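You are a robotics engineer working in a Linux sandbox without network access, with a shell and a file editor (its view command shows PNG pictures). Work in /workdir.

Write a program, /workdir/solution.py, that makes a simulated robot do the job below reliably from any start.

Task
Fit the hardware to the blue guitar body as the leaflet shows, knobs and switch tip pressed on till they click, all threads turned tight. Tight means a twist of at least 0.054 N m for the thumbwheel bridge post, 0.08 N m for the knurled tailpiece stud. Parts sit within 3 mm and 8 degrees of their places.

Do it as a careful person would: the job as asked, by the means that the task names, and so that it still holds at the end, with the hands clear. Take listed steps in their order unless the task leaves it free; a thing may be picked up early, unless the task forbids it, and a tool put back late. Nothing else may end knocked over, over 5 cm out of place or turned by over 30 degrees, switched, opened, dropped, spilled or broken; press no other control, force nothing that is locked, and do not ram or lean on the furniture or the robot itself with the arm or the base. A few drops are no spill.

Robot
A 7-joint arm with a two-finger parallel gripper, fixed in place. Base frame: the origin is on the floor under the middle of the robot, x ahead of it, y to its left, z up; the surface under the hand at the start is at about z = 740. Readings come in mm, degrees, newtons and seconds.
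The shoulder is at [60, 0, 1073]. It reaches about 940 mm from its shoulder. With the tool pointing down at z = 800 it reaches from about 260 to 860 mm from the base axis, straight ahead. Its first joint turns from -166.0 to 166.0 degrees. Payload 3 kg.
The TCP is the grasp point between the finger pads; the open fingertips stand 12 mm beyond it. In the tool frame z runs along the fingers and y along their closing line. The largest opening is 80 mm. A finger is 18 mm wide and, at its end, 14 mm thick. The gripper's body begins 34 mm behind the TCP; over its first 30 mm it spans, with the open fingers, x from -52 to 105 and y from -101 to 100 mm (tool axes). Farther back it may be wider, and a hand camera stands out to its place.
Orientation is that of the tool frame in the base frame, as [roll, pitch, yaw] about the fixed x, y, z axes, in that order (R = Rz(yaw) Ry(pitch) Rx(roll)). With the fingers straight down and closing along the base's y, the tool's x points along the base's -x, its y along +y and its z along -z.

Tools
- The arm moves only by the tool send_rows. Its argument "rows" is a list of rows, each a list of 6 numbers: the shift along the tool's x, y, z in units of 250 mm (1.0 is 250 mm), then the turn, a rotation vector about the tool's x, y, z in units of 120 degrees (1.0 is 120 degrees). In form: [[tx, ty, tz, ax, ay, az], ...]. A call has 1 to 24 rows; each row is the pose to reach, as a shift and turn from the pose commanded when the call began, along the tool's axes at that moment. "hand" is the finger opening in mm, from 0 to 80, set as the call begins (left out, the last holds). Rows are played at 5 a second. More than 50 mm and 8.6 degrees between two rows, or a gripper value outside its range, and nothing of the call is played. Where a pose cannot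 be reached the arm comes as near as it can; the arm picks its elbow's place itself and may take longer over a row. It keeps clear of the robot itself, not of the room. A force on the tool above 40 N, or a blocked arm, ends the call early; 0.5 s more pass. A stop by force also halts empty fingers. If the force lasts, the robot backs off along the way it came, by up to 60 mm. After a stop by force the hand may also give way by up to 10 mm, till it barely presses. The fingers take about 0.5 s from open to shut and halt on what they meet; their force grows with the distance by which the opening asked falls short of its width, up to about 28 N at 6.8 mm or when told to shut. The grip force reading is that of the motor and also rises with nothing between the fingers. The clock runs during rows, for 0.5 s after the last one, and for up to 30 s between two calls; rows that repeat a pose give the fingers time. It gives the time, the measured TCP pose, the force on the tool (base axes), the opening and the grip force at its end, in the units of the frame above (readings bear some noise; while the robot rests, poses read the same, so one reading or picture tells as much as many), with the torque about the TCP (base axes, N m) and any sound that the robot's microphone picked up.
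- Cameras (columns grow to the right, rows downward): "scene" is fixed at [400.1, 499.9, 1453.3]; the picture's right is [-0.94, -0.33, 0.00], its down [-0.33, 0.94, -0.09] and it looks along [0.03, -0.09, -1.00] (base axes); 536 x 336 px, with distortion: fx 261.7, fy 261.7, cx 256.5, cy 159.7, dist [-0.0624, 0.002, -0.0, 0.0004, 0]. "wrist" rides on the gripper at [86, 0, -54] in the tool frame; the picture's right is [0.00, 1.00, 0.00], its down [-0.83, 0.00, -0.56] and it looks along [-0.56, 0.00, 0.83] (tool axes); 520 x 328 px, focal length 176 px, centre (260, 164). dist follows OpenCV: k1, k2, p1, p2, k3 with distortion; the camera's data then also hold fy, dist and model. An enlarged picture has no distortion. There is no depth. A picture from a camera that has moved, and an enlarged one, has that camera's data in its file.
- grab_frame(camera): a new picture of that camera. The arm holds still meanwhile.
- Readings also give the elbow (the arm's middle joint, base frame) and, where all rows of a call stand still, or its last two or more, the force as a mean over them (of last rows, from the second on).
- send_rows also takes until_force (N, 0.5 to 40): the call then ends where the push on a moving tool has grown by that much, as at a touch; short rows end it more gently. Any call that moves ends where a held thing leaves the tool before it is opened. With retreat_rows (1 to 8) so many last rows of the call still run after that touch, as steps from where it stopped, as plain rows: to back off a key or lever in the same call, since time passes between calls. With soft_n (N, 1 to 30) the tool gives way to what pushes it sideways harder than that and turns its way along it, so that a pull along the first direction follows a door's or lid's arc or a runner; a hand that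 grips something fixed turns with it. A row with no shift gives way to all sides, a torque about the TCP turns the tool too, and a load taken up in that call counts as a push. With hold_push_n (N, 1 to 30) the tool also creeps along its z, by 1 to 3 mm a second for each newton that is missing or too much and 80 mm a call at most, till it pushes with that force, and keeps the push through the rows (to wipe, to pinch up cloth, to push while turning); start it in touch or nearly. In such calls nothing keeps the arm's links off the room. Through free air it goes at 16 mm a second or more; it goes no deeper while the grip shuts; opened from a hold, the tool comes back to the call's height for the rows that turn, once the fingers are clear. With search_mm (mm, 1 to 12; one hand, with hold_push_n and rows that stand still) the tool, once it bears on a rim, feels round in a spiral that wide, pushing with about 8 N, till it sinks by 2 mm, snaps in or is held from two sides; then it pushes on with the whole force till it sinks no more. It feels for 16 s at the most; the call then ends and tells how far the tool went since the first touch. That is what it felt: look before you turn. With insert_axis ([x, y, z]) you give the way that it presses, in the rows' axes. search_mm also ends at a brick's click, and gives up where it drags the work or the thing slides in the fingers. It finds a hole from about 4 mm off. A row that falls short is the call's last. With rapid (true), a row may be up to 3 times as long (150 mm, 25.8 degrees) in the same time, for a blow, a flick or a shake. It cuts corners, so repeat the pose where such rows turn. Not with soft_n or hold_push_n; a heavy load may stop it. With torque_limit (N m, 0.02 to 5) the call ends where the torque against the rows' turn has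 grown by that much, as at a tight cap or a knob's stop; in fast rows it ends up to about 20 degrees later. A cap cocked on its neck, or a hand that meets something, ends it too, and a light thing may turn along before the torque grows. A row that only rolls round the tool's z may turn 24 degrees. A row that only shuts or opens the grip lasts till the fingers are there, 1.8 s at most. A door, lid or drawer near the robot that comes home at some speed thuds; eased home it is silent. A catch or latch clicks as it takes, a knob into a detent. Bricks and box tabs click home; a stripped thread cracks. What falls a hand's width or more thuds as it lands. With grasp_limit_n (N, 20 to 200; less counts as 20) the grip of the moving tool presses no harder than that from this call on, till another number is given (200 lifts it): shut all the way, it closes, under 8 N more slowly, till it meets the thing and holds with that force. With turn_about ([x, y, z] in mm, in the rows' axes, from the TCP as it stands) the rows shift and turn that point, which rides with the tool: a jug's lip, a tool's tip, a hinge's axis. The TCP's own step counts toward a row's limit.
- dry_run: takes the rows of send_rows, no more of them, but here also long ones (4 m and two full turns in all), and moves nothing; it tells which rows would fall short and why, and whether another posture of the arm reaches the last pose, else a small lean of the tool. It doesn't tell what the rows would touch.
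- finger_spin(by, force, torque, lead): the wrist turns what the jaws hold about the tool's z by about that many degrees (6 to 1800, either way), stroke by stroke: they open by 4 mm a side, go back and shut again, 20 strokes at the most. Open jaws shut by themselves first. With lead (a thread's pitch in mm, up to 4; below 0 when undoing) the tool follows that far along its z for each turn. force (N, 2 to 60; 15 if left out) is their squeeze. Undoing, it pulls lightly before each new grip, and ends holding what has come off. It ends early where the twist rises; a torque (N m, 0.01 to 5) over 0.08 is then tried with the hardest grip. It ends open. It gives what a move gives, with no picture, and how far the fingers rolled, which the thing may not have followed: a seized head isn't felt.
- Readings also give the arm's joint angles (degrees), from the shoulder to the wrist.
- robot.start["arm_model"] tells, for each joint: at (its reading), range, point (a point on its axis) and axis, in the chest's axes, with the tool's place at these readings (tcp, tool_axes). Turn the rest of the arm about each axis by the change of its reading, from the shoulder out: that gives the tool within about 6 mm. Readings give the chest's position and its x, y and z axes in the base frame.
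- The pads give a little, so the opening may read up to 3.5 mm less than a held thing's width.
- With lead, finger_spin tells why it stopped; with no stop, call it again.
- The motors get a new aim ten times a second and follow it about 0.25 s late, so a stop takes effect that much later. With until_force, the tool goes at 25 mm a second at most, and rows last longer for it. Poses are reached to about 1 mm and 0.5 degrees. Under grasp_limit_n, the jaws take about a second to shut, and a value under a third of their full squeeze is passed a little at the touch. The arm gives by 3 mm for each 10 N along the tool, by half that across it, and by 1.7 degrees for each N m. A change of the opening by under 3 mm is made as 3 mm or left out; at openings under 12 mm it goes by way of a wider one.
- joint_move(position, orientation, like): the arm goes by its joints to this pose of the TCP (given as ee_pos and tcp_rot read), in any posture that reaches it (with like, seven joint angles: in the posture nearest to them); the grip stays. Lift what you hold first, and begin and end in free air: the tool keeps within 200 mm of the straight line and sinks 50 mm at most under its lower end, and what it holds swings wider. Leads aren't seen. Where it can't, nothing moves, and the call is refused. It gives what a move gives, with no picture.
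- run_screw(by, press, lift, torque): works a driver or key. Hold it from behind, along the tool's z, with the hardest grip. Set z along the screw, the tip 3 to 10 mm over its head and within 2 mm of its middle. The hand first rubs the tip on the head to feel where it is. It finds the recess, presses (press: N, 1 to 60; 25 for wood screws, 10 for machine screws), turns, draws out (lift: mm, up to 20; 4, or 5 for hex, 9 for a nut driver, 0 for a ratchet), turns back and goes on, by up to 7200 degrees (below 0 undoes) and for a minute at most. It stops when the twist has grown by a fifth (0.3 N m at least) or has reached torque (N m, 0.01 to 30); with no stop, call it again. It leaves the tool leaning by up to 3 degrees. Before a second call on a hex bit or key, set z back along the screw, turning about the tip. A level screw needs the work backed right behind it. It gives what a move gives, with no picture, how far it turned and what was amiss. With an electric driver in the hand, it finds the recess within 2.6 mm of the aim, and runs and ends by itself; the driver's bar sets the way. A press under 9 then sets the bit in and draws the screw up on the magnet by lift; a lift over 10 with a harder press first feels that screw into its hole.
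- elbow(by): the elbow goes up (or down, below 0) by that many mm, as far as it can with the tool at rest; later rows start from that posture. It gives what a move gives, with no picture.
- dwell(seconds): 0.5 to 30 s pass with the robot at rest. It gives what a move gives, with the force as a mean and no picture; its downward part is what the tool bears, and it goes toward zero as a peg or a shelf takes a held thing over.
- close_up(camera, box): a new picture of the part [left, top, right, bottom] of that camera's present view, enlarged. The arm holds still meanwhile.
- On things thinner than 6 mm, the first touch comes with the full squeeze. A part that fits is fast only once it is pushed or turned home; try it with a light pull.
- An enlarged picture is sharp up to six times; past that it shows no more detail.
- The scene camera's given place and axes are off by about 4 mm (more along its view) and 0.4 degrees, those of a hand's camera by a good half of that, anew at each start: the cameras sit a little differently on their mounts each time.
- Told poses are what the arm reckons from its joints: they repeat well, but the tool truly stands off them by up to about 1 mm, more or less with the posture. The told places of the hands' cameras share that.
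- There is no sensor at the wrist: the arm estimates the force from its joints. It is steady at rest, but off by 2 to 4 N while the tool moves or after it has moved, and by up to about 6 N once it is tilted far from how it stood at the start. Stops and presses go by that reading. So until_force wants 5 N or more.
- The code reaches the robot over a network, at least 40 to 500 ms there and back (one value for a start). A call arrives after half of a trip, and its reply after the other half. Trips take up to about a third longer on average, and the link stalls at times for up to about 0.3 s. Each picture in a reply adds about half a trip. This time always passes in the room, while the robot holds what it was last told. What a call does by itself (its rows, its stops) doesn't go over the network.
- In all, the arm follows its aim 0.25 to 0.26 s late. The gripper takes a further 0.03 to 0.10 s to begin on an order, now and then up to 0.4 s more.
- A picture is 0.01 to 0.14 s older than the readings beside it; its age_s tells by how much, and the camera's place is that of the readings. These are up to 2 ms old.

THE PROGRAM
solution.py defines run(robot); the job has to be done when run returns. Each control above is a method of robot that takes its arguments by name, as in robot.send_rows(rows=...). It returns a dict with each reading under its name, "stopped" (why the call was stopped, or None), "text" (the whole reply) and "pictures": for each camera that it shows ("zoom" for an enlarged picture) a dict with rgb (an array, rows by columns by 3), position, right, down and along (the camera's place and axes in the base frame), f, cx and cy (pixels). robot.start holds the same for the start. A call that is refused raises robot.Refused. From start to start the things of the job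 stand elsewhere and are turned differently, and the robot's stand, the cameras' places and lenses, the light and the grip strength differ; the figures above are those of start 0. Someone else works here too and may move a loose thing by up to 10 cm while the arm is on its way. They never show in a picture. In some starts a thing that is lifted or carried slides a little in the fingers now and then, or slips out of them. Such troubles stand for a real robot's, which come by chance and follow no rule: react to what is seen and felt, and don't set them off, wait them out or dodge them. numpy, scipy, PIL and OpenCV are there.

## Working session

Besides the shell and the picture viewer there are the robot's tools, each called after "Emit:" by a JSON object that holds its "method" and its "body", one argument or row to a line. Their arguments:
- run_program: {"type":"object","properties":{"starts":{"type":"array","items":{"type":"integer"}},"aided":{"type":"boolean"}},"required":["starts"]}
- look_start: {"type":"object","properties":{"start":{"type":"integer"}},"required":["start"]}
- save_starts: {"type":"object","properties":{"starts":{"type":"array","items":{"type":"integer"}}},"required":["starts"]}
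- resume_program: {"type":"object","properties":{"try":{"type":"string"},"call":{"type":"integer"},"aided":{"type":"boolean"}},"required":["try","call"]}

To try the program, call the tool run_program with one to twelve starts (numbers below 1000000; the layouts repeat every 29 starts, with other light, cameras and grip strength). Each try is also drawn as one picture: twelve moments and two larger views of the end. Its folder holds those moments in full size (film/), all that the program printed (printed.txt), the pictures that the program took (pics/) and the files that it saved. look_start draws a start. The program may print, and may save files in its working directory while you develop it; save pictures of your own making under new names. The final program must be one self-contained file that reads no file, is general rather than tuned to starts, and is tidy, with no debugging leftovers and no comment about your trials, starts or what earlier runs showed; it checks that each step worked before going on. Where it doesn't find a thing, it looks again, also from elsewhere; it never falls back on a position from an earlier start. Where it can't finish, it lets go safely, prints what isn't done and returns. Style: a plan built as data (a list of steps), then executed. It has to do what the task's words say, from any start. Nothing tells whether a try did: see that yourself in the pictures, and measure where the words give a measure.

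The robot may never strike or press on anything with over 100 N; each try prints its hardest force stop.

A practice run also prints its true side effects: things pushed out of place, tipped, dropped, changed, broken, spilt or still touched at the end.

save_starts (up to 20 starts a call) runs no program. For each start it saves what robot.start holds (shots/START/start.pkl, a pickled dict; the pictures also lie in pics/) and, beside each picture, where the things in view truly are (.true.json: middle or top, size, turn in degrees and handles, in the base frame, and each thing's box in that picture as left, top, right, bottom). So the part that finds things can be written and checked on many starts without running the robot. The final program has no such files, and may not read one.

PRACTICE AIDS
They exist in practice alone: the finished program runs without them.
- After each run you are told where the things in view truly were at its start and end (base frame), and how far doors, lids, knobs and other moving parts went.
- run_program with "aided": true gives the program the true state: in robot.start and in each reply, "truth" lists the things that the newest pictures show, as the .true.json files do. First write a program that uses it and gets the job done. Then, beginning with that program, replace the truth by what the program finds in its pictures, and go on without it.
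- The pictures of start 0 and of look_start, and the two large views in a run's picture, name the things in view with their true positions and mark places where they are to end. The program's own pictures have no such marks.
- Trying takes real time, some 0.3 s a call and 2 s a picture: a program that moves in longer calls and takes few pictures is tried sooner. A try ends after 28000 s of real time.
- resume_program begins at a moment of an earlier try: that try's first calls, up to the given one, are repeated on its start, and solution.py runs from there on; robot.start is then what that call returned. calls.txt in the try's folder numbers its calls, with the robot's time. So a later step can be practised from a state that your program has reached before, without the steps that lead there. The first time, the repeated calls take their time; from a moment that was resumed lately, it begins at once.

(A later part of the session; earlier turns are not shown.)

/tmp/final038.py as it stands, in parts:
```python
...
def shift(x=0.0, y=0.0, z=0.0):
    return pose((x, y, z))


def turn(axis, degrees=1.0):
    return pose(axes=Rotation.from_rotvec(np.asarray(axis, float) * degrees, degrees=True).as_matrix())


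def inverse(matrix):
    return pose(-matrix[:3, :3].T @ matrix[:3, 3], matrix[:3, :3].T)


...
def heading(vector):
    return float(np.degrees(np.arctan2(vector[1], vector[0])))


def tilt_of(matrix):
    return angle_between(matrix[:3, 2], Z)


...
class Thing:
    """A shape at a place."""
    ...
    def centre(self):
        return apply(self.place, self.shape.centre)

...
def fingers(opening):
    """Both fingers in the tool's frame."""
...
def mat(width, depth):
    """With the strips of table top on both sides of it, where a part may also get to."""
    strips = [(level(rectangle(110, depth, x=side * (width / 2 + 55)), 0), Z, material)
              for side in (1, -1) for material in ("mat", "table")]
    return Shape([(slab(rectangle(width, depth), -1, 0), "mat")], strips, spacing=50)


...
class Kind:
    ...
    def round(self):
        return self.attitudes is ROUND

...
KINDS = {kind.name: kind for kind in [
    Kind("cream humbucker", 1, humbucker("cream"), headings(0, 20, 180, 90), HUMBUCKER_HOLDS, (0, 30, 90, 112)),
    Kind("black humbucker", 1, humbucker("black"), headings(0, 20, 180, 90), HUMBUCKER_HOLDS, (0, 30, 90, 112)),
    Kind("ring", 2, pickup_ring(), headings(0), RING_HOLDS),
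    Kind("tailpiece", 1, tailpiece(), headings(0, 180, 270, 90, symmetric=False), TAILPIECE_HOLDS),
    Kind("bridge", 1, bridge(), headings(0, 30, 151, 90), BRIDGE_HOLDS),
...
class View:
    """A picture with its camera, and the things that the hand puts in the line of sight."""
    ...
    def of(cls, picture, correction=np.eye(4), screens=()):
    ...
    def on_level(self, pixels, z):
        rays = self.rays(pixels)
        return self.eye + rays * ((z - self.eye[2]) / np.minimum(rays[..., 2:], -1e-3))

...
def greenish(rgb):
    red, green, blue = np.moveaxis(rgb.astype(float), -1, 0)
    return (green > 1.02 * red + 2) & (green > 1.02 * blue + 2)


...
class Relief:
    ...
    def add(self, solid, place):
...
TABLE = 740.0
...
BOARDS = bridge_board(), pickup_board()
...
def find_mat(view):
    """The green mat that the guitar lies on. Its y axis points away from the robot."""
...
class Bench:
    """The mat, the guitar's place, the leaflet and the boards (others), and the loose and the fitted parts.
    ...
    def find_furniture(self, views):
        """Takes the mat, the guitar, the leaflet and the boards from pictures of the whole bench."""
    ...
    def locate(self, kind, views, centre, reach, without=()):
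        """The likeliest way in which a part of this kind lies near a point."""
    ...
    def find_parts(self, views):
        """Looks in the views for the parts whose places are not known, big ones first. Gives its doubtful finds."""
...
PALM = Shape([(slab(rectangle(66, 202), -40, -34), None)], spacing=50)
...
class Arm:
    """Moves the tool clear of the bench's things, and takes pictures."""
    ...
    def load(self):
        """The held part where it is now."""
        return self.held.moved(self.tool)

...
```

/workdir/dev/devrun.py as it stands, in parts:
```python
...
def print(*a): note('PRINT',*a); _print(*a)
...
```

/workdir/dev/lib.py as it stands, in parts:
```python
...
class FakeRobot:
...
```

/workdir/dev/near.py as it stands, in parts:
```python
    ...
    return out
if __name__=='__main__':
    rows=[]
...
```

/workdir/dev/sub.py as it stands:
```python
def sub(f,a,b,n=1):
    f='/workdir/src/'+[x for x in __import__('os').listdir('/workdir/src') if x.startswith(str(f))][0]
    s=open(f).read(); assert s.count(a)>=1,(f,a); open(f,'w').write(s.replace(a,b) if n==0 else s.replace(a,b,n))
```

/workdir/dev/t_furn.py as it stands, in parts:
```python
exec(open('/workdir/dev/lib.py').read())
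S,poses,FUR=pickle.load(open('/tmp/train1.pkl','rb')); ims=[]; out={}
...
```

```bash
cd /workdir; ls runs/038_start621 runs/038_start621/pics | head -40; ls runs/038_start621/pics | wc -l; ls runs/038_start652/pics | wc -l; head -5 runs/038_start621/calls.txt | cut -c1-300; cat dev/lib.py; cat src/35_colour.py
```

```text
runs/038_start621:
calls.txt
film
film.png
pics
printed.txt
solution.py

runs/038_start621/pics:
000_scene.json
000_scene.png
000_wrist.json
000_wrist.png
006_zoom.json
006_zoom.png
008_zoom.json
008_zoom.png
010_zoom.json
010_zoom.png
014_zoom.json
014_zoom.png
017_zoom.json
017_zoom.png
023_zoom.json
023_zoom.png
027_zoom.json
027_zoom.png
031_zoom.json
031_zoom.png
036_zoom.json
036_zoom.png
041_zoom.json
041_zoom.png
051_zoom.json
051_zoom.png
056_zoom.json
056_zoom.png
059_zoom.json
059_zoom.png
063_zoom.json
1108
3490
1 2.9 s send_rows
2 4.1 s joint_move
3 5.4 s joint_move
4 6.5 s dwell
5 6.6 s close_up
import sys, glob, pickle, time
def note(*a): pass
sys.path.insert(0,'/workdir/dev')
from pio import *
for _f in sorted(glob.glob('/workdir/src/*.py')):
    exec(compile(open(_f).read(),_f,'exec'))
def draw(view, items, zoom=1, color=(255,0,0)):
    im=cv2.resize(view.rgb,None,fx=zoom,fy=zoom,interpolation=cv2.INTER_CUBIC) if zoom!=1 else view.rgb.copy()
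    for shape,place in items:
        c,px,n,s=view.outline(shape,place)
        for p in px:
            q=np.round((p+.5)*zoom-.5).astype(int); cv2.circle(im,tuple(int(v) for v in q),1 if zoom>1 else 0,color,-1)
    return im
def ortho(view, frame, xr, yr, res):
    xs=np.arange(xr[0],xr[1],1/res); ys=np.arange(yr[1],yr[0],-1/res)
    G=np.dstack([*np.meshgrid(xs,ys),np.zeros((len(ys),len(xs)))])
    px,_=view.project(apply(frame,G))
    return cv2.remap(view.rgb,px.astype(np.float32),None,cv2.INTER_CUBIC), view.inside(px)
def loadlog(d):
    D=pickle.load(open(glob.glob(f'/workdir/runs/{d}*/log.pkl')[0],'rb'))
    for t,q,r in D['pics']: q['rgb']=cv2.imdecode(q.pop('jpg'),1)
    return D
RUN={s:('013' if s in(0,6) else '014')+'_start%d/'%s for s in (0,1,2,3,5,6,8,9,10,13,15,16,18,19)}
def loadrun(s):
    D=pickle.load(open(f'/workdir/runs/{RUN[s]}log.pkl','rb')); D['views']=[]
    for t,q,r in D['pics']:
        q['rgb']=cv2.imdecode(q.pop('jpg'),1); T=pose(r['ee_pos'],Rotation.from_euler('xyz',r['tcp_rot'],degrees=True).as_matrix())
        D['views'].append((t,View.of(q,D['corr'],[Thing(fingers(round(max(r['width'],0),1)),T),Thing(PALM,T)])))
    b=[t for t in D['things'] if t['name']=='BODY'][0]; D['B']=pose([*b['centre'][:2],784])@turn(Z,b['yaw'])@shift(0,3)
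    D['get']=lambda *k:[v for t,v in D['views'] if isinstance(t,str) and t in k]
    P=[(t[1],v) for t,v in D['views'] if not isinstance(t,str)]; D['parts']=[(P[i][0],[P[i][1],P[i+1][1]]) for i in range(0,len(P),2)]
    return D
KN={'hbC':'cream humbucker','hbB':'black humbucker','ring':'ring','tail':'tailpiece','bridge':'bridge','wash':'washer','kG':'gold knob','kB':'black knob','stud':'stud','post':'post','tip':'tip'}
def loadbench(s,D):
    F=pickle.load(open('/workdir/dev/furn.pkl','rb'))[s]; b=Bench(); b.palette=Palette(D['get']('over')[0]); b.mat=Thing(mat(*F[1]),F[0]); b.guitar=F[2]
    b.others=[Thing(LEAFLET if k<0 else BOARDS[k],P,n) for P,n,k in F[3]]
    return b
def truths(D):
    return [t for t,_ in D['parts']]
def cmp(part,T):
    c=[(np.linalg.norm(part.centre-t['centre']),t) for t in T if KN[t['name']]==part.name]
    if not c: return 999,None
    return min(c,key=lambda x:x[0])
def tryof(d):
    D=pickle.load(open(f'/workdir/runs/{d}/log.pkl','rb')); return D
def benchof(S):
    b=Bench(); b.mat=Thing(mat(*S['mat'][1]),S['mat'][0]); b.guitar=S['guitar']; b.others=[Thing(LEAFLET if k<0 else BOARDS[k],P,n) for n,P,k in S['others']]
    b.loose=[Thing(KINDS[n].shape,P,n) for n,P in S['loose']]; b.fitted=[Thing(KINDS[n].shape,P,n) for n,P in S['fitted']]; return b
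def viewof(D,k):
    "k counts from 1 as in the notes"
    n,q,r,S=D['pics'][k-1]; q=dict(q); q['rgb']=cv2.imdecode(q.pop('jpg'),1)[...,::-1].copy(); T=pose(r['ee_pos'],Rotation.from_euler('xyz',r['tcp_rot'],degrees=True).as_matrix())
    sc=[Thing(fingers(round(max(r['width'],0),1)),T),Thing(PALM,T)]
    if S and S['held']: sc.append(Thing(KINDS[S['held'][0]].shape,T@S['held'][1],S['held'][0]))
    v=View.of(q,S['corr'] if S else np.eye(4),sc); v.tool=T; v.state=S; return v
def paletteof(D):
    return Palette(viewof(D,1))
class FakeRobot:
    def __init__(s,start): s.start=start
def armat(run,call=None,D=None):
    "an Arm standing as after that call of the run"
    import re
    st=pickle.load(open('/workdir/shots/0/start.pkl','rb')); D=D or tryof(run); st={**D['start'],'pictures':st['pictures']}; arm=Arm(FakeRobot(st))
    if call:
        l=open(f'/workdir/runs/{run}/mycalls.txt').read().split('\n')[call-1]; m=re.search(r"\} (\[[^]]*\]) (\[[^]]*\]) F\S+ \S+ \S+ w(\S+) q(\[[^]]*\])",l)
        arm.reading={**st,'ee_pos':eval(m[1]),'tcp_rot':eval(m[2]),'width':float(m[3]),'joint angles':eval(m[4]),'t':float(l.split()[1][1:])}
    return arm


# ---------------------------------------------------------------------------
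# Colours, and finding things by their colours and edges.
# ---------------------------------------------------------------------------

# Each material from deep shade to glare, in a light that gives the mat the colour MAT_GREEN. Gold also mirrors the mat.
MAT_GREEN = (95, 112, 95)
COLOURS = {
    "mat": [(42, 50, 42), (65, 76, 64), (91, 107, 90), (118, 136, 116)],
    "walnut": [(60, 43, 33), (90, 66, 52), (120, 90, 74), (150, 116, 98)],
    "maple": [(87, 63, 39), (140, 110, 75), (198, 162, 116), (254, 207, 152), (310, 250, 185)],
    "bare wood": [(12, 29, 38), (45, 30, 18), (76, 49, 29), (111, 78, 52), (148, 103, 68), (189, 135, 85)],
    "blue": [(13, 28, 37), (20, 45, 62), (38, 86, 128), (60, 102, 144), (104, 131, 164), (140, 156, 182),
             (180, 186, 204)],
    "paper": [(48, 73, 97), (106, 122, 130), (109, 103, 94), (184, 170, 156), (225, 210, 194)],
    "cream": [(99, 83, 61), (150, 132, 105), (207, 184, 148), (255, 226, 188), (320, 290, 240)],
    "black": [(20, 17, 15), (40, 36, 34), (60, 55, 52), (90, 84, 78)],
    "chrome": [(65, 60, 52), (101, 94, 84), (147, 137, 125), (207, 194, 181), (280, 262, 245), (400, 400, 400)],
    "gold": [(75, 42, 8), (102, 65, 10), (146, 104, 35), (215, 160, 54), (290, 224, 105), (380, 300, 150),
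             (450, 380, 224), (80, 66, 22), (116, 88, 16), (165, 125, 30)],
    "amber": [(87, 53, 10), (130, 85, 20), (182, 120, 30), (200, 140, 60), (241, 181, 112), (280, 208, 153)],
    "orange": [(90, 42, 10), (140, 68, 18), (192, 100, 32), (220, 130, 80)],
}


def greenish(rgb):
    red, green, blue = np.moveaxis(rgb.astype(float), -1, 0)
    return (green > 1.02 * red + 2) & (green > 1.02 * blue + 2)


class Palette:
    """How like each material the colours of one camera are."""

    def __init__(self, view):
        gain = np.median(view.rgb[greenish(view.rgb)], axis=0) / MAT_GREEN
        bins = self.tint(np.indices((64, 64, 64)).reshape(3, -1).T * 4 + 1.5)
        self.tables = {None: np.ones(len(bins), np.float32)}
        for material, colours in COLOURS.items():
            tints = self.tint(np.minimum([0.6 * np.array(colours[0]), *colours] * gain, 255))
            likeness = [self.nearness(bins, tint) for tint in tints]
            self.tables[material] = np.max([0.5 * likeness[0], *likeness[1:]], 0)

    @staticmethod
    def tint(rgb):
        red, green, blue = np.log(rgb + 25, dtype=np.float32).T
        return np.c_[(red - green) / 0.05, (blue - green) / 0.075, (red + 2 * green + blue) / 0.8]

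    @staticmethod
    def nearness(tints, tint):
        return 1 / (1 + np.square(np.square(tints - tint).sum(-1) / 4))

    def likeness(self, material, view):
        return self.tables[material][(view.rgb.astype(np.int32) >> 2) @ (4096, 64, 1)]

    def plainness(self, view, where):
        """How like the usual colour of a region each pixel is."""
        tints = self.tint(view.rgb.reshape(-1, 3).astype(float)).reshape(view.rgb.shape)
        return self.nearness(tints, np.median(tints[where], axis=0)) if where.any() else 0.0


def patches(view, shape, place):
    """The polygons (in 16ths of a pixel) that a shape covers in a view, with their materials, from far to near."""
    camera = inverse(view.camera) @ place
    eye = inverse(camera)[:3, 3]
    pieces = [(solid.points, solid.material)
              for solid in sorted(shape.solids, key=lambda solid: -np.square(solid.centre - eye).sum())]
    pieces += [(outline, material) for outline, normal, material in shape.markings if normal @ (eye - outline[0]) > 0]
    for points, material in pieces:
        points = apply(camera, points)
        ahead = points[:, 2] > 20
        if not ahead.all():
            front, behind = points[ahead, None], points[~ahead]
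            cuts = front + (behind - front) * (front[..., 2:] - 20) / (front[..., 2:] - behind[:, 2:])
            points = np.vstack([points[ahead], cuts.reshape(-1, 3)])
        if len(points):
            yield cv2.convexHull(np.int32(16 * (view.middle + view.focal * points[:, :2] / points[:, 2:]))), material


class ColourMap:
    """How much better each material explains a view's pixels than the things known to be there."""

    def __init__(self, view, palette, known, frame, scale):
        view, filled = view.levelled(frame, scale)
        self.view, self.palette, self.layers = view, palette, {}
        masks = {material: np.zeros(view.size[::-1], np.uint8) for material in ("mat", "table", "paper", None)}
        for thing in [*known, *view.screens]:
            for polygon, material in patches(view, thing.shape, thing.place):
                mask = masks.setdefault(material, np.zeros_like(masks[None]))
                cv2.fillConvexPoly(mask, polygon, 1, shift=4)
        brush = np.ones((2 * int(np.ceil(scale)) + 1,) * 2)
        unknown = masks[None] + cv2.dilate(masks["paper"], brush, iterations=3)
        self.counts, table = np.float32(filled & (masks["mat"] > unknown)), masks.pop("table")
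        fits = [cv2.dilate(mask, brush) * palette.likeness(material, view) for material, mask in masks.items()]
        self.explained = np.max([*fits, table * palette.plainness(view, table * self.counts > 0)], 0).astype(np.float32)

    def layer(self, material):
        if material not in self.layers:
            gain = self.palette.likeness(material, self.view) - self.explained
            self.layers[material] = np.maximum(gain, -0.4 if material == "chrome" else -1) * self.counts
        return self.layers[material]

    def scores(self, shape, attitude, centres):
        """With the shape's centre at each point: the area (square mm) it explains anew, and the share of it in view."""
        result = np.zeros((2, len(centres)))
        pixels = self.view.project(centres)[0]
        seen = self.view.inside(pixels, -1)
        if not seen.any():
            return result
        middle = centres[seen].mean(0)
        pieces = list(patches(self.view, shape, pose(middle) @ attitude @ pose(-shape.centre)))
        materials = sorted({material for _, material in pieces if material})
        corners = np.vstack([polygon[:, 0] for polygon, _ in pieces]) // 16
        low, size = corners.min(0), np.ptp(corners, axis=0) + 2
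        template = np.zeros((*size[::-1], len(materials)), np.float32)
        for polygon, material in pieces:
            cv2.fillConvexPoly(template, polygon - 16 * low, [float(material == m) for m in materials], shift=4)
        pixel, distance = self.view.project(middle)
        moves = np.round(pixels[seen] - pixel).astype(int)
        first = moves.min(0)

        def overlap(image, weights):
            window = cv2.warpAffine(image, np.c_[np.eye(2), -low - first], size + moves.max(0) - first,
                                    flags=cv2.INTER_NEAREST)
            return cv2.matchTemplate(window, weights, cv2.TM_CCORR)[tuple((moves - first).T[::-1])]

        result[0, seen] = sum(overlap(self.layer(material), template[..., k]) for k, material in enumerate(materials))
        result[1, seen] = overlap(self.counts, template.sum(2)) / max(template.sum(), 1)
        return result * [[(distance / self.view.focal) ** 2], [1]]

    def blobs(self, material, radius, centres):
        """How much more of a material there is within a radius of each point than round about, and if it is in view."""
        pixels, depth = self.view.project(centres)
        seen = self.view.inside(pixels, 0)
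        layer, scale = np.maximum(self.layer(material), 0), self.view.focal / np.median(depth)
        inner, outer = (cv2.GaussianBlur(layer, (0, 0), k * radius * scale) for k in (0.5, 1.0))
        return np.array([ndimage.map_coordinates(image, pixels.T[::-1], order=0) * seen
                         for image in (inner - 1.5 * outer, self.counts)])


def mean_over_views(results):
    total, share = sum(results)
    return total / np.maximum(share, 1)


def by_colour(maps, shape):
    """A function that scores a shape in an attitude at many centres by the area that it explains."""
    return lambda attitude, centres: mean_over_views(colours.scores(shape, attitude, centres) for colours in maps)


def peaks(scores, centres, count, apart):
    """The indices of the highest scores at places well apart."""
    scores, found = scores.copy(), []
    for _ in range(count):
        found.append(scores.argmax())
        scores[np.linalg.norm(centres - centres[found[-1]], axis=1) < apart] = -np.inf
    return found


def likeliest(score, shape, attitudes, centres):
    """The highest score of a shape in any of the attitudes at any of the centres, and its place there."""
    scores = np.array([score(attitude, centres) for attitude in attitudes])
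    which, spot = np.unravel_index(scores.argmax(), scores.shape)
    return scores.max(), pose(centres[spot]) @ attitudes[which] @ pose(-shape.centre)


def improve(score, shape, place, axes, steps, reach=0):
    """Turns and shifts a shape, step by step, to where it scores highest. The first shift may reach farther."""
    for step, axis in itertools.product(steps, axes):
        attitudes = [pose(axes=place[:3, :3]) @ turn(axis, angle) for angle in sorted({0, step, -step})]
        offsets = lattice((2.4 + reach, 2.4 + reach, 4), 1.2 if reach else 0.8)
        (best, place), reach = likeliest(score, shape, attitudes, apply(place, shape.centre) + offsets), 0
    return best, place
```

View /workdir/runs/038_start621/film.png

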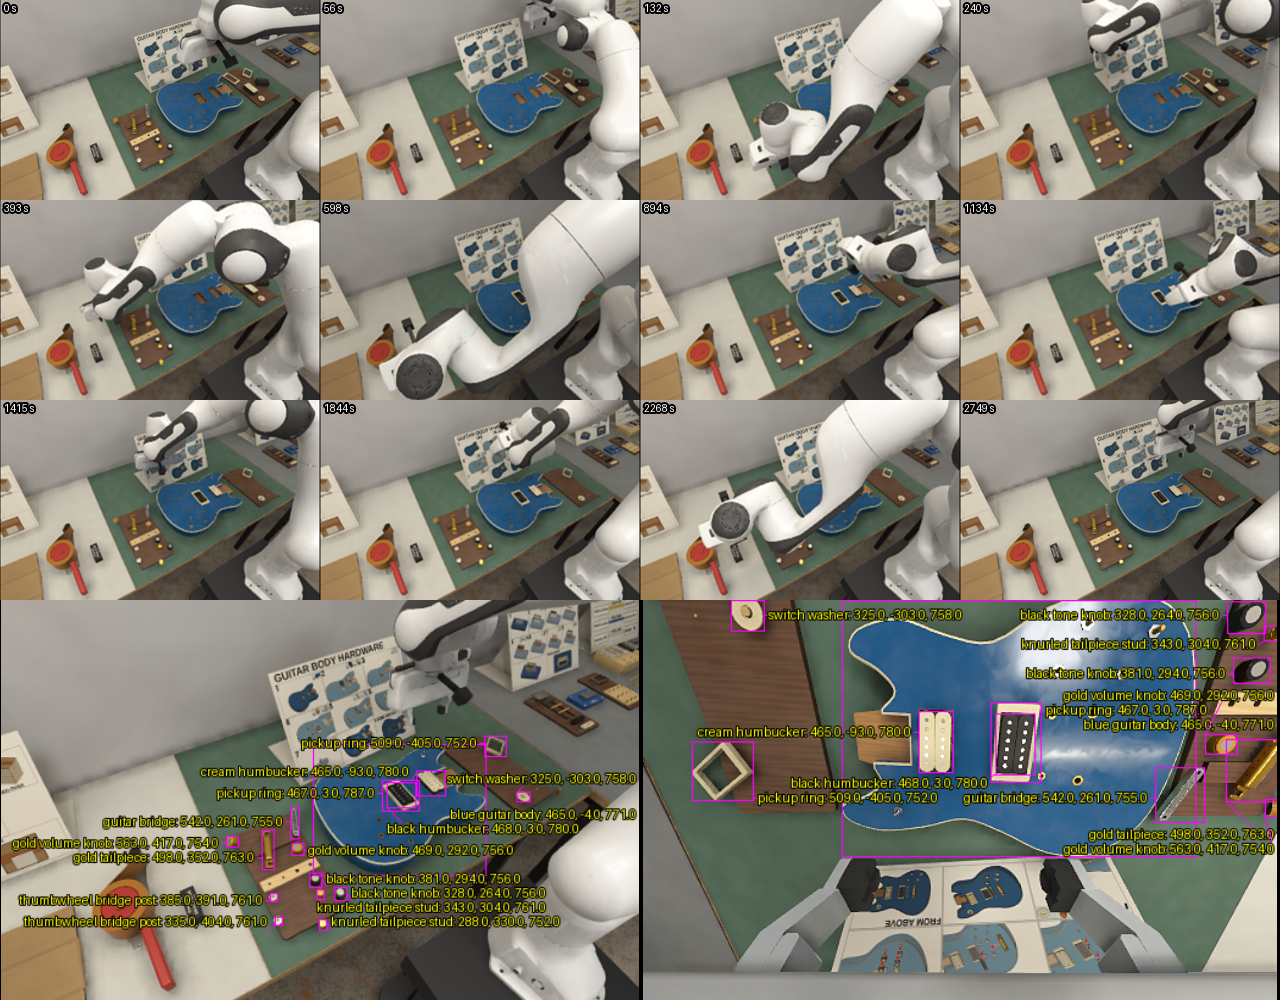

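View /workdir/runs/038_start652/film.png

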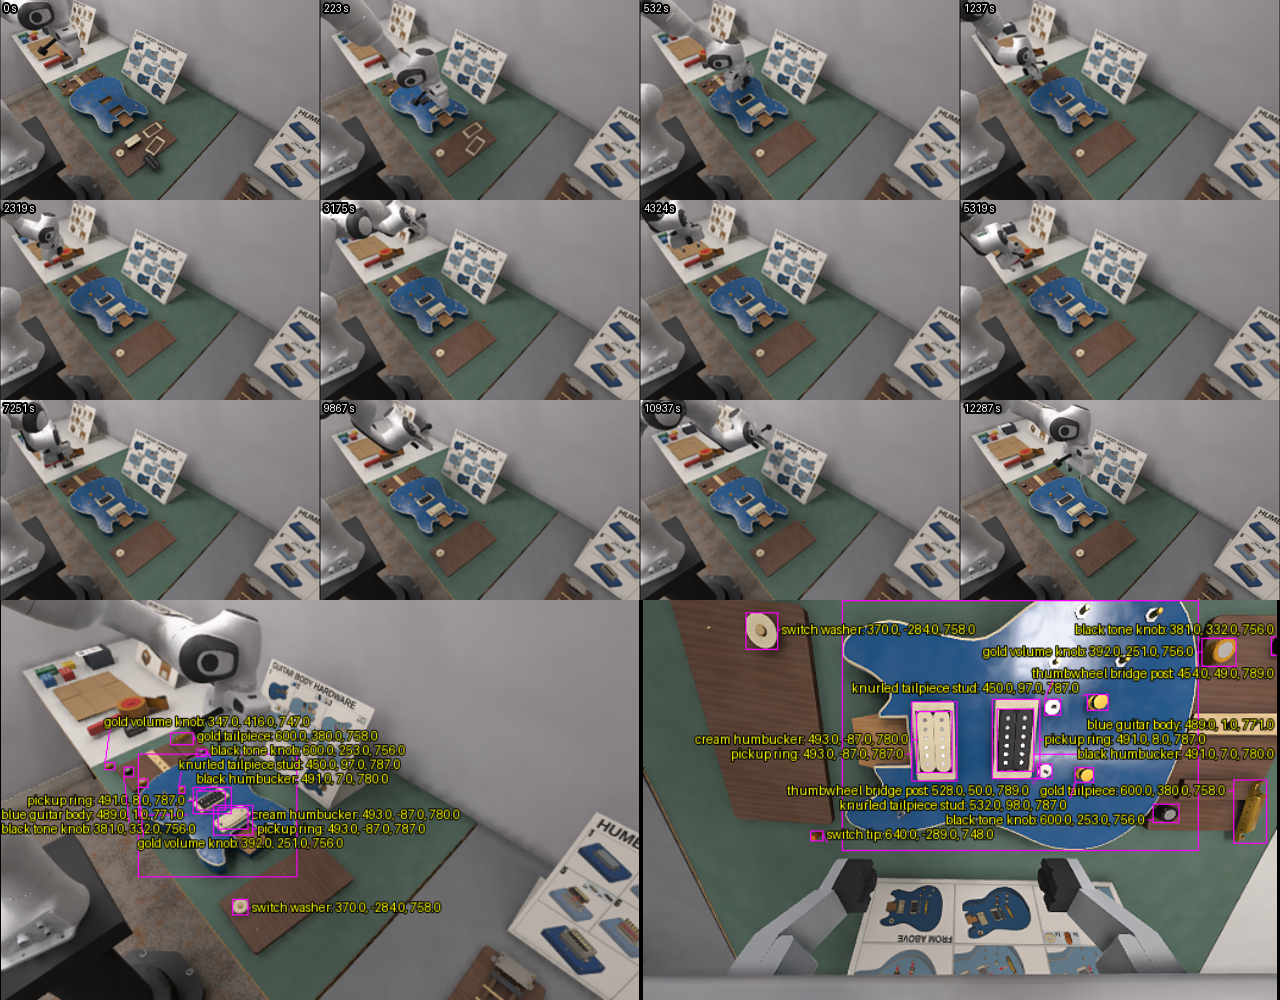

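```bash
cd /workdir; cat dev/pio.py; cat runs/038_start621/pics/006_zoom.json | cut -c1-600; echo; grep -n "class View" -A42 src/30_vision.py; cat > /tmp/m.py <<'E'
import sys,glob,cv2,numpy as np
run=sys.argv[1]; fs=sorted(glob.glob(f'/workdir/runs/{run}/pics/*_zoom.png'),key=lambda f:int(f.split('/')[-1].split('_')[0]))
ks=[int(k) for k in sys.argv[2:]]
ims=[]
for k in ks:
    im=cv2.resize(cv2.imread(fs[k]),(400,252)); cv2.putText(im,f"{k} {fs[k].split('/')[-1][:-9]}",(3,14),0,.5,(0,255,255),1); ims.append(im)
while len(ims)%4: ims.append(ims[0]*0)
cv2.imwrite('/tmp/o.png',np.vstack([np.hstack(ims[i:i+4]) for i in range(0,len(ims),4)]))
E
python /tmp/m.py 038_start621 0 1 2 10 11 12 13 14 15 16 17 18; grep -n "close_up" runs/038_start652/calls.txt | awk '{print NR, $0}' | awk '$3>950 && $3<1400' | awk '{printf "%s:%s ", $1-1, $3}'
```

```text
import json, numpy as np, cv2, glob, os
from PIL import Image
def load(path):
    path=path.rsplit('.',1)[0] if path.endswith(('.png','.json')) else path
    d=json.load(open(path+'.json')); d={k:(np.array(v,float) if isinstance(v,list) else v) for k,v in d.items()}
    d['rgb']=np.array(Image.open(path+'.png').convert('RGB')); return d
def save(path,im): Image.fromarray(np.clip(im,0,255).astype(np.uint8)).save(path)
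def tile(ims,cols):
    H=max(i.shape[0] for i in ims);W=max(i.shape[1] for i in ims); rows=(len(ims)+cols-1)//cols
    out=np.zeros((H*rows,W*cols,3),np.uint8)
    for j,im in enumerate(ims):
        if im.ndim==2: im=np.dstack([im]*3)
        out[(j//cols)*H:(j//cols)*H+im.shape[0],(j%cols)*W:(j%cols)*W+im.shape[1]]=np.clip(im,0,255)
    return out
{"position": [459.5, 6.0, 1189.9], "right": [-0.0022, 1.0, 0.0022], "down": [0.9453, 0.0015, 0.3262], "along": [0.3262, 0.0027, -0.9453], "f": 181.3, "cx": 268.2, "cy": 169.2, "age_s": 0.097}

7:class View:
8-    """A picture with its camera, and the things that the hand puts in the line of sight."""
9-
10-    def __init__(self, rgb, camera, focal, middle, screens=()):
11-        self.rgb, self.camera, self.focal, self.middle, self.screens = rgb, camera, focal, middle, list(screens)
12-        self.smooth = cv2.GaussianBlur(rgb.astype(np.float32), (0, 0), 0.8)
13-        self.size = np.array(rgb.shape[1::-1])
14-
15-    @classmethod
16-    def of(cls, picture, correction=np.eye(4), screens=()):
17-        rgb, focal, middle = picture["rgb"], picture["f"], np.array([picture["cx"], picture["cy"]]) - 0.5
18-        if picture.get("dist") is not None:
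19-            lens, ideal = (np.array([[focal, 0, middle[0]], [0, f, middle[1]], [0, 0, 1]])
20-                           for f in (picture["fy"], focal))
21-            rgb = cv2.undistort(rgb, lens, np.asarray(picture["dist"], float), None, ideal)
22-        axes = Rotation.from_matrix(np.c_[picture["right"], picture["down"], picture["along"]]).as_matrix()
23-        return cls(rgb, pose(picture["position"], axes) @ correction, focal, middle, screens)
24-
25-    def levelled(self, points, scale):
26-        """The view turned to look straight down on some points at scale pixels per mm, and which pixels it fills."""
27-        camera = pose(self.eye, np.diag([1.0, -1, -1]))
28-        local = apply(inverse(camera), points)
29-        focal = scale * local[:, 2].mean()
30-        pixels = focal * local[:, :2] / np.maximum(local[:, 2:], local[:, 2].mean() / 2)
31-        middle, size = -pixels.min(0), np.ptp(pixels, axis=0).astype(int) + 2
32-        rays = np.dstack([(np.indices(size).T - middle) / focal, np.ones(size[::-1])]) * (1, -1, -1)
33-        source = self.project(self.eye + 100 * rays)[0]
34-        finer = self.focal / self.project(points.mean(0))[1] / scale
35-        rgb = cv2.GaussianBlur(self.rgb, (0, 0), float(np.clip(0.4 * finer, 0.3, 4)))
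36-        rgb = cv2.remap(rgb, source.astype(np.float32), None, cv2.INTER_LINEAR, borderMode=cv2.BORDER_REPLICATE)
37-        return View(rgb, camera, focal, middle, self.screens), self.inside(source, 0)
38-
39-    @property
40-    def eye(self):
41-        return self.camera[:3, 3]
42-
43-    def project(self, points):
44-        local = (points - self.eye) @ self.camera[:3, :3]
45-        depth = np.maximum(local[..., 2], 1.0)
46-        return self.middle + self.focal * local[..., :2] / depth[..., None], depth
47-
48-    def rays(self, pixels):
49-        flat = (np.asarray(pixels, float) - self.middle) / self.focal
94:1025.5 95:1028.0 96:1035.1 97:1038.0 98:1045.6 99:1060.0 100:1063.7 101:1065.0 102:1215.3 103:1217.8 104:1223.6 105:1226.3 106:1232.5 107:1251.2 108:1264.0 109:1276.0 110:1278.7 111:1287.8 112:1290.6 113:1293.1 114:1315.6 115:1318.3 116:1330.9 117:1333.6 118:1343.1 119:1345.6 120:1351.0 121:1353.6 122:1357.1 123:1376.2 124:1379.0 125:1390.6 126:1393.6 127:1396.2 128:1399.0 
```

View /tmp/o.png

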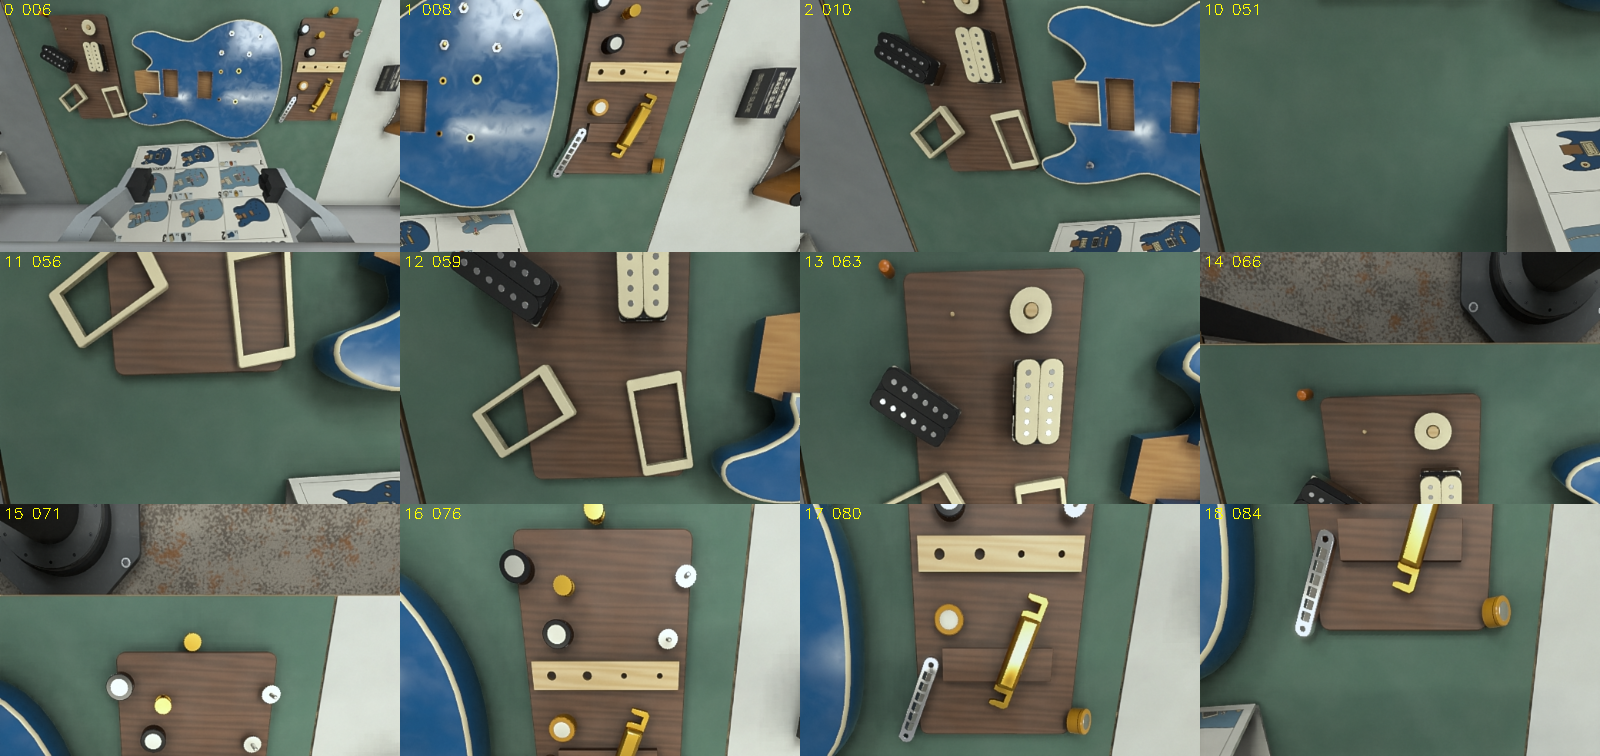

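```bash
cd /workdir; cat > /tmp/r1.py <<'E'
exec(open('/workdir/dev/lib.py').read())
def views(run):
    fs=sorted(glob.glob(f'/workdir/runs/{run}/pics/*_zoom.png'),key=lambda f:int(f.split('/')[-1].split('_')[0]))
    def V(k):
        p=load(fs[k]); v=View.of(p); T=v.camera@inverse(MOUNT); v.screens=[Thing(fingers(80.0),T),Thing(PALM,T)]; v.tool=T; return v
    return V
st=pickle.load(open('/workdir/shots/0/start.pkl','rb')); MOUNT=Arm(FakeRobot(st)).mount
def setup(run):
    V=views(run); b=Bench(); b.find_furniture([V(0),V(1),V(2)]); return V,b
def show(b):
    print('mat',b.mat.place[:3,3].round(),round(heading(b.mat.place[:3,0])),np.ptp(b.mat.shape.solids[0].points,axis=0)[:2].round(),'guitar',b.guitar[:3,3].round())
    for t in b.others: print(t.name,BOARDS.index(t.shape) if t.name=='board' else '',t.place[:3,3].round(),round(heading(t.place[:3,0])))
if __name__=='__main__':
    V,b=setup('038_start621'); show(b)
    vs=[V(k) for k in range(10,20)]
    t=time.time(); d=b.find_parts(vs); print(time.time()-t)
    for p in b.loose: print('loose',p.name,p.centre.round(),round(tilt_of(p.place)))
    for p in d[:8]: print('doubt',p.name,p.centre.round(),round(tilt_of(p.place)))
    b.loose=[p for p in b.loose if p.name!='ring']
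    for c in ([509,-405,752],[520,-277,752]):
        s=b.locate(KINDS['ring'],vs,np.array(c,float),(18,18,10)); print(c,s and (s.part.centre.round(),round(heading(s.part.place[:3,0])),s.area,s.edges,s.merit))
E
OMP_NUM_THREADS=1 python /tmp/r1.py
```

```text
mat [600.   4. 740.] -90 [1037.  673.] guitar [468.  -3. 784.]
leaflet  [662. -24. 740.] -86
board 1 [ 433. -328.  740.] -89
board 0 [439. 335. 740.] -90
97.89063954353333
loose tailpiece [498. 352. 761.] 0
loose black humbucker [ 402. -400.  761.] 0
loose ring [ 520. -277.  749.] 0
loose cream humbucker [300. 483. 737.] 154
loose gold knob [469. 292. 754.] 0
loose black knob [381. 294. 755.] 0
loose black knob [328. 264. 753.] 0
loose gold knob [563. 417. 752.] 48
loose tip [ 292. -421.  746.] 0
loose post [335. 404. 760.] 0
loose post [385. 391. 759.] 0
loose stud [343. 304. 758.] 0
loose stud [288. 330. 749.] 0
doubt bridge [360. 475. 733.] 114
doubt post [572. 250. 753.] 150
doubt bridge [342. 474. 735.] 112
doubt bridge [508. 476. 729.] 115
doubt cream humbucker [284. 485. 734.] 153
doubt bridge [513. 470. 741.] 112
doubt cream humbucker [322. 482. 738.] 162
doubt cream humbucker [361. 482. 738.] 162
[509, -405, 752] (array([ 509., -404.,  750.]), 29, np.float64(0.9508443906456481), np.float64(0.8571725206657805), np.float64(1.8625325548981557))
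[520, -277, 752] (array([ 520., -277.,  749.]), 100, np.float64(0.8917076458088439), np.float64(0.8810236133635607), np.float64(1.6196427649212182))
```

```bash
cd /workdir; cat > /tmp/r2.py <<'E'
__name__='x'; exec(open('/tmp/r1.py').read())
runs=sorted(glob.glob('/workdir/runs/03[4578]_start*'))+sorted(glob.glob('/workdir/runs/03[0-3]_start*'))
def find_mat2(view,k=0.5):
    spots = view.on_level(np.indices(view.size).T, TABLE)[..., :2].astype(np.float32)
    red, green, blue = np.moveaxis(view.smooth + 10, -1, 0)
    tinge = np.log(green / np.sqrt(red * blue))
    green, blue = greenish(view.smooth), view.smooth[..., 2] > 1.3 * view.smooth[..., 0] + 5
    green &= np.linalg.norm(spots, axis=2) < 1300
    m=np.percentile(tinge[green],75); n=green.sum()
    green &= tinge > k * m
    share=green.sum()/n
    green = ndimage.binary_opening(green, iterations=2)
    blue = ndimage.binary_opening(blue, iterations=2)
    labels, _ = ndimage.label(ndimage.binary_dilation(green | blue, iterations=3))
    spots = spots[green & (labels == np.bincount(labels[green]).argmax())]
    centre, sides, yaw = cv2.minAreaRect(spots)
    axes = [turn(Z, yaw + 90 * (sides[1] > sides[0]) + change) for change in np.arange(-5, 5, 0.25)]
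    axes = min(axes, key=lambda frame: np.ptp(spots @ frame[:2, 0]))
    axes = axes @ turn(Z, 180 * (axes[:2, 1] @ centre < 0))
    low, high = np.percentile(spots @ axes[:2, :2], (0.02, 99.98), axis=0)
    return Thing(mat(*(high - low - 12)), axes @ shift(*(low + high) / 2, TABLE)),m,share
d=lambda t:'%s %d %s'%(t.place[:2,3].round().astype(int),round(heading(t.place[:3,0])),np.ptp(t.shape.solids[0].points,axis=0)[:2].round().astype(int))
seen=set()
for r in runs:
    run=r.split('/')[-1]; s=run.split('start')[1]
    if s in seen or not glob.glob(r+'/pics/*_zoom.png'): continue
    seen.add(s); v=views(run)(0); a=find_mat(v); b,m,sh=find_mat2(v,.6)
    print(run[4:].ljust(9),d(a),'|',d(b),round(float(m),2),round(sh,2))
E
OMP_NUM_THREADS=1 python /tmp/r2.py; python /tmp/m.py 038_start652 0 97 98 99 100 101 102 103 104 105 106 107
```

```text
start119  [478 432] -45 [961 668] | [478 432] -45 [961 668] 0.18 0.99
start150  [561 444] -45 [975 621] | [562 443] -45 [973 621] 0.18 0.97
start180  [694 435] -45 [968 683] | [695 434] -45 [963 682] 0.18 0.96
start29   [571 458] -45 [964 643] | [571 458] -45 [963 643] 0.18 0.98
start59   [502 524] -45 [974 640] | [503 525] -45 [974 639] 0.14 0.99
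start89   [516 468] -45 [975 689] | [516 468] -45 [975 689] 0.15 1.0
start211  [600 488] -45 [976 627] | [600 486] -45 [974 624] 0.16 0.98
start242  [ 421 -469] -135 [970 652] | [ 420 -470] -135 [968 652] 0.16 0.97
start274  [461 402] -45 [975 622] | [461 402] -44 [974 622] 0.18 0.98
start305  [456 416] -45 [957 626] | [456 415] -45 [957 624] 0.2 0.99
start335  [ 402 -446] -135 [971 689] | [ 399 -446] -135 [966 683] 0.18 0.95
start367  [505 459] -45 [964 652] | [505 459] -45 [964 654] 0.18 0.99
start399  [516 394] -45 [976 694] | [517 393] -45 [973 693] 0.17 0.97
start431  [582 401] -46 [967 679] | [583 401] -46 [964 677] 0.16 0.97
start50   [670 -77] -89 [961 633] | [670 -77] -89 [961 633] 0.17 0.99
start28   [538 492] -45 [981 652] | [539 492] -45 [979 652] 0.18 0.96
start497  [572 461] -45 [974 654] | [572 462] -45 [974 655] 0.17 0.99
start529  [619 -33] -90 [965 633] | [619 -33] -90 [965 633] 0.17 1.0
start560  [610 356] -45 [968 665] | [610 356] -45 [968 665] 0.17 0.98
start591  [506 388] -45 [961 661] | [506 387] -45 [959 659] 0.17 0.97
start621  [600   4] -90 [1037  673] | [600 -31] -90 [966 672] 0.19 0.89
start652  [634 -35] -90 [969 666] | [633 -36] -90 [968 661] 0.15 0.97
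start684  [568 379] -45 [969 638] | [569 379] -45 [969 638] 0.17 1.0
start24   [646 451] -45 [976 652] | [646 451] -45 [976 652] 0.17 0.99
start26   [639 442] -45 [967 624] | [638 442] -45 [966 624] 0.16 1.0
start1    [498 526] -45 [972 642] | [499 526] -45 [972 642] 0.16 0.99
start4    [569 456] -45 [967 653] | [570 455] -45 [966 652] 0.17 0.97
start49   [652 399] -45 [973 675] | [652 399] -45 [973 675] 0.17 1.0
start52   [ 652 -140] -90 [972 603] | [ 652 -140] -90 [972 603] 0.16 1.0
start53   [644 455] -45 [970 647] | [644 454] -45 [970 647] 0.17 1.0
start55   [613 428] -45 [963 577] | [613 428] -45 [963 576] 0.16 1.0
start56   [592 399] -45 [977 689] | [592 399] -45 [975 689] 0.17 0.96
start12   [606 -29] -90 [966 662] | [603 -30] -90 [965 658] 0.17 0.98
```

View /tmp/o.png

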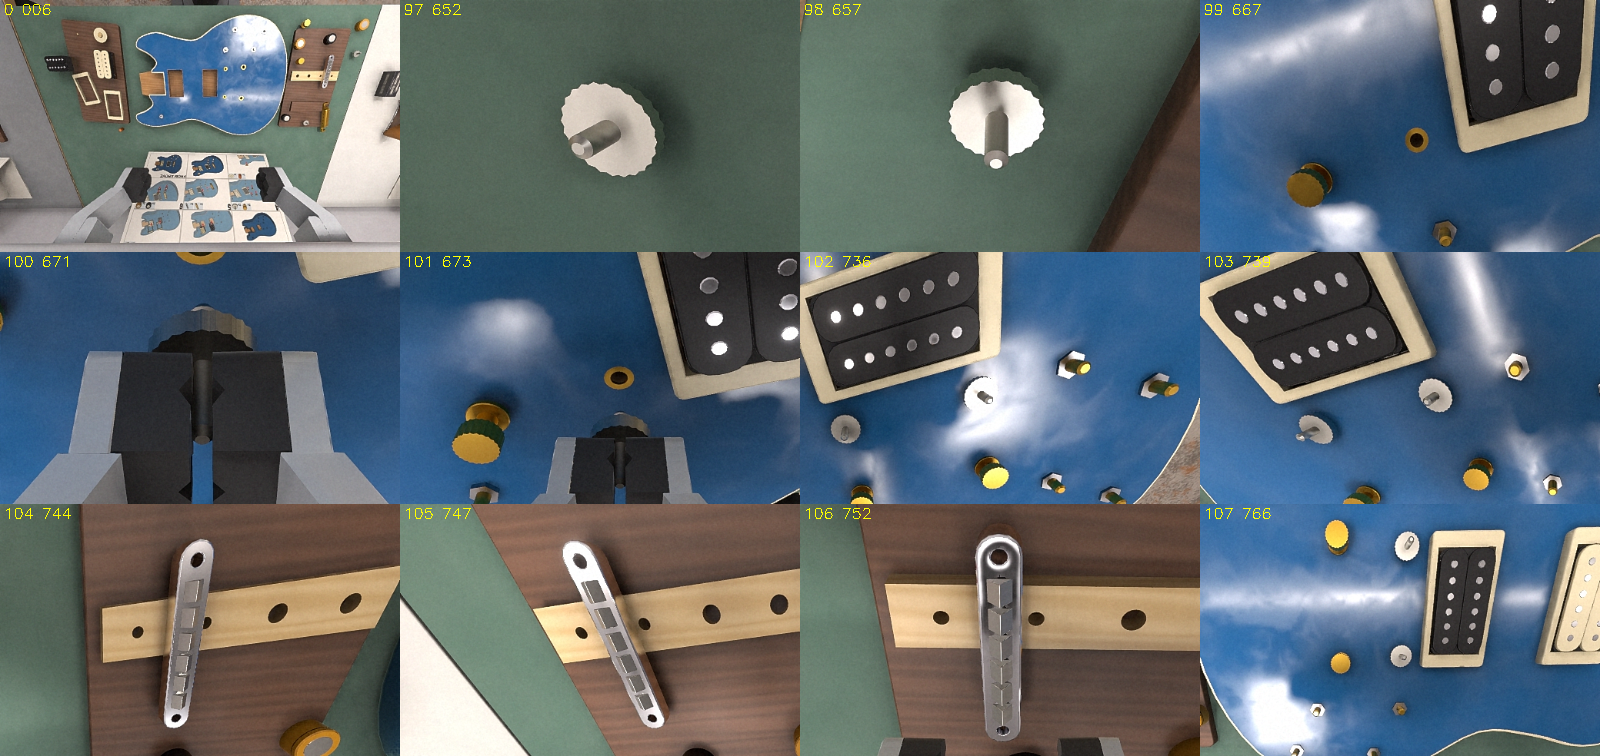

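```bash
cd /workdir; python - <<'E'
exec(open('/workdir/dev/sub.py').read())
sub(40,"""    green, blue = greenish(view.smooth), view.smooth[..., 2] > 1.3 * view.smooth[..., 0] + 5
    green = ndimage.binary_opening(green & (np.linalg.norm(spots, axis=2) < 1300), iterations=2)
    blue = ndimage.binary_opening(blue, iterations=2)
""","""    green = ndimage.binary_opening(greenish(view.smooth) & (np.linalg.norm(spots, axis=2) < 1300), iterations=2)
    blue = ndimage.binary_opening(view.smooth[..., 2] > 1.3 * view.smooth[..., 0] + 5, iterations=2)
""")
sub(35,"""    red, green, blue = np.moveaxis(rgb.astype(float), -1, 0)
    return (green > 1.02 * red + 2) & (green > 1.02 * blue + 2)
""","""    \"\"\"The pixels that are about as green as the mat. White things in a greenish light are not.\"\"\"
    red, green, blue = np.moveaxis(rgb.astype(float), -1, 0)
    tinged = (green > 1.02 * red + 2) & (green > 1.02 * blue + 2)
    greenness = np.log((green + 10) / np.sqrt((red + 10) * (blue + 10)))
    return tinged & (greenness > 0.6 * np.percentile(greenness[tinged], 75)) if tinged.any() else tinged
""")
E
grep -n "greenish" src/*
```

```text
src/35_colour.py:27:def greenish(rgb):
src/35_colour.py:28:    """The pixels that are about as green as the mat. White things in a greenish light are not."""
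src/35_colour.py:39:        gain = np.median(view.rgb[greenish(view.rgb)], axis=0) / MAT_GREEN
src/40_bench.py:74:    green = ndimage.binary_opening(greenish(view.smooth) & (np.linalg.norm(spots, axis=2) < 1300), iterations=2)
```

```bash
cd /workdir; python /tmp/m.py 038_start652 108 109 110 111 112 113 114 115 116 117 118 119 120 121 122 123; sed -n '753,766p' runs/038_start652/calls.txt | tr '\n' ';'; cat runs/038_start652/printed.txt | head -3
```

```text
753 1318.2 s dwell;754 1318.3 s close_up;755 1323.7 s joint_move;756 1326.7 s joint_move;757 1329.7 s joint_move;758 1330.8 s dwell;759 1330.9 s close_up;760 1332.3 s send_rows;761 1333.5 s dwell;762 1333.6 s close_up;763 1339.4 s send_rows;764 1341.8 s joint_move;765 1343.0 s dwell;766 1343.1 s close_up;Trouble: the stud does not show under the fingers.
The stud is not where it was.
Trouble: the bridge slipped out of the fingers.
```

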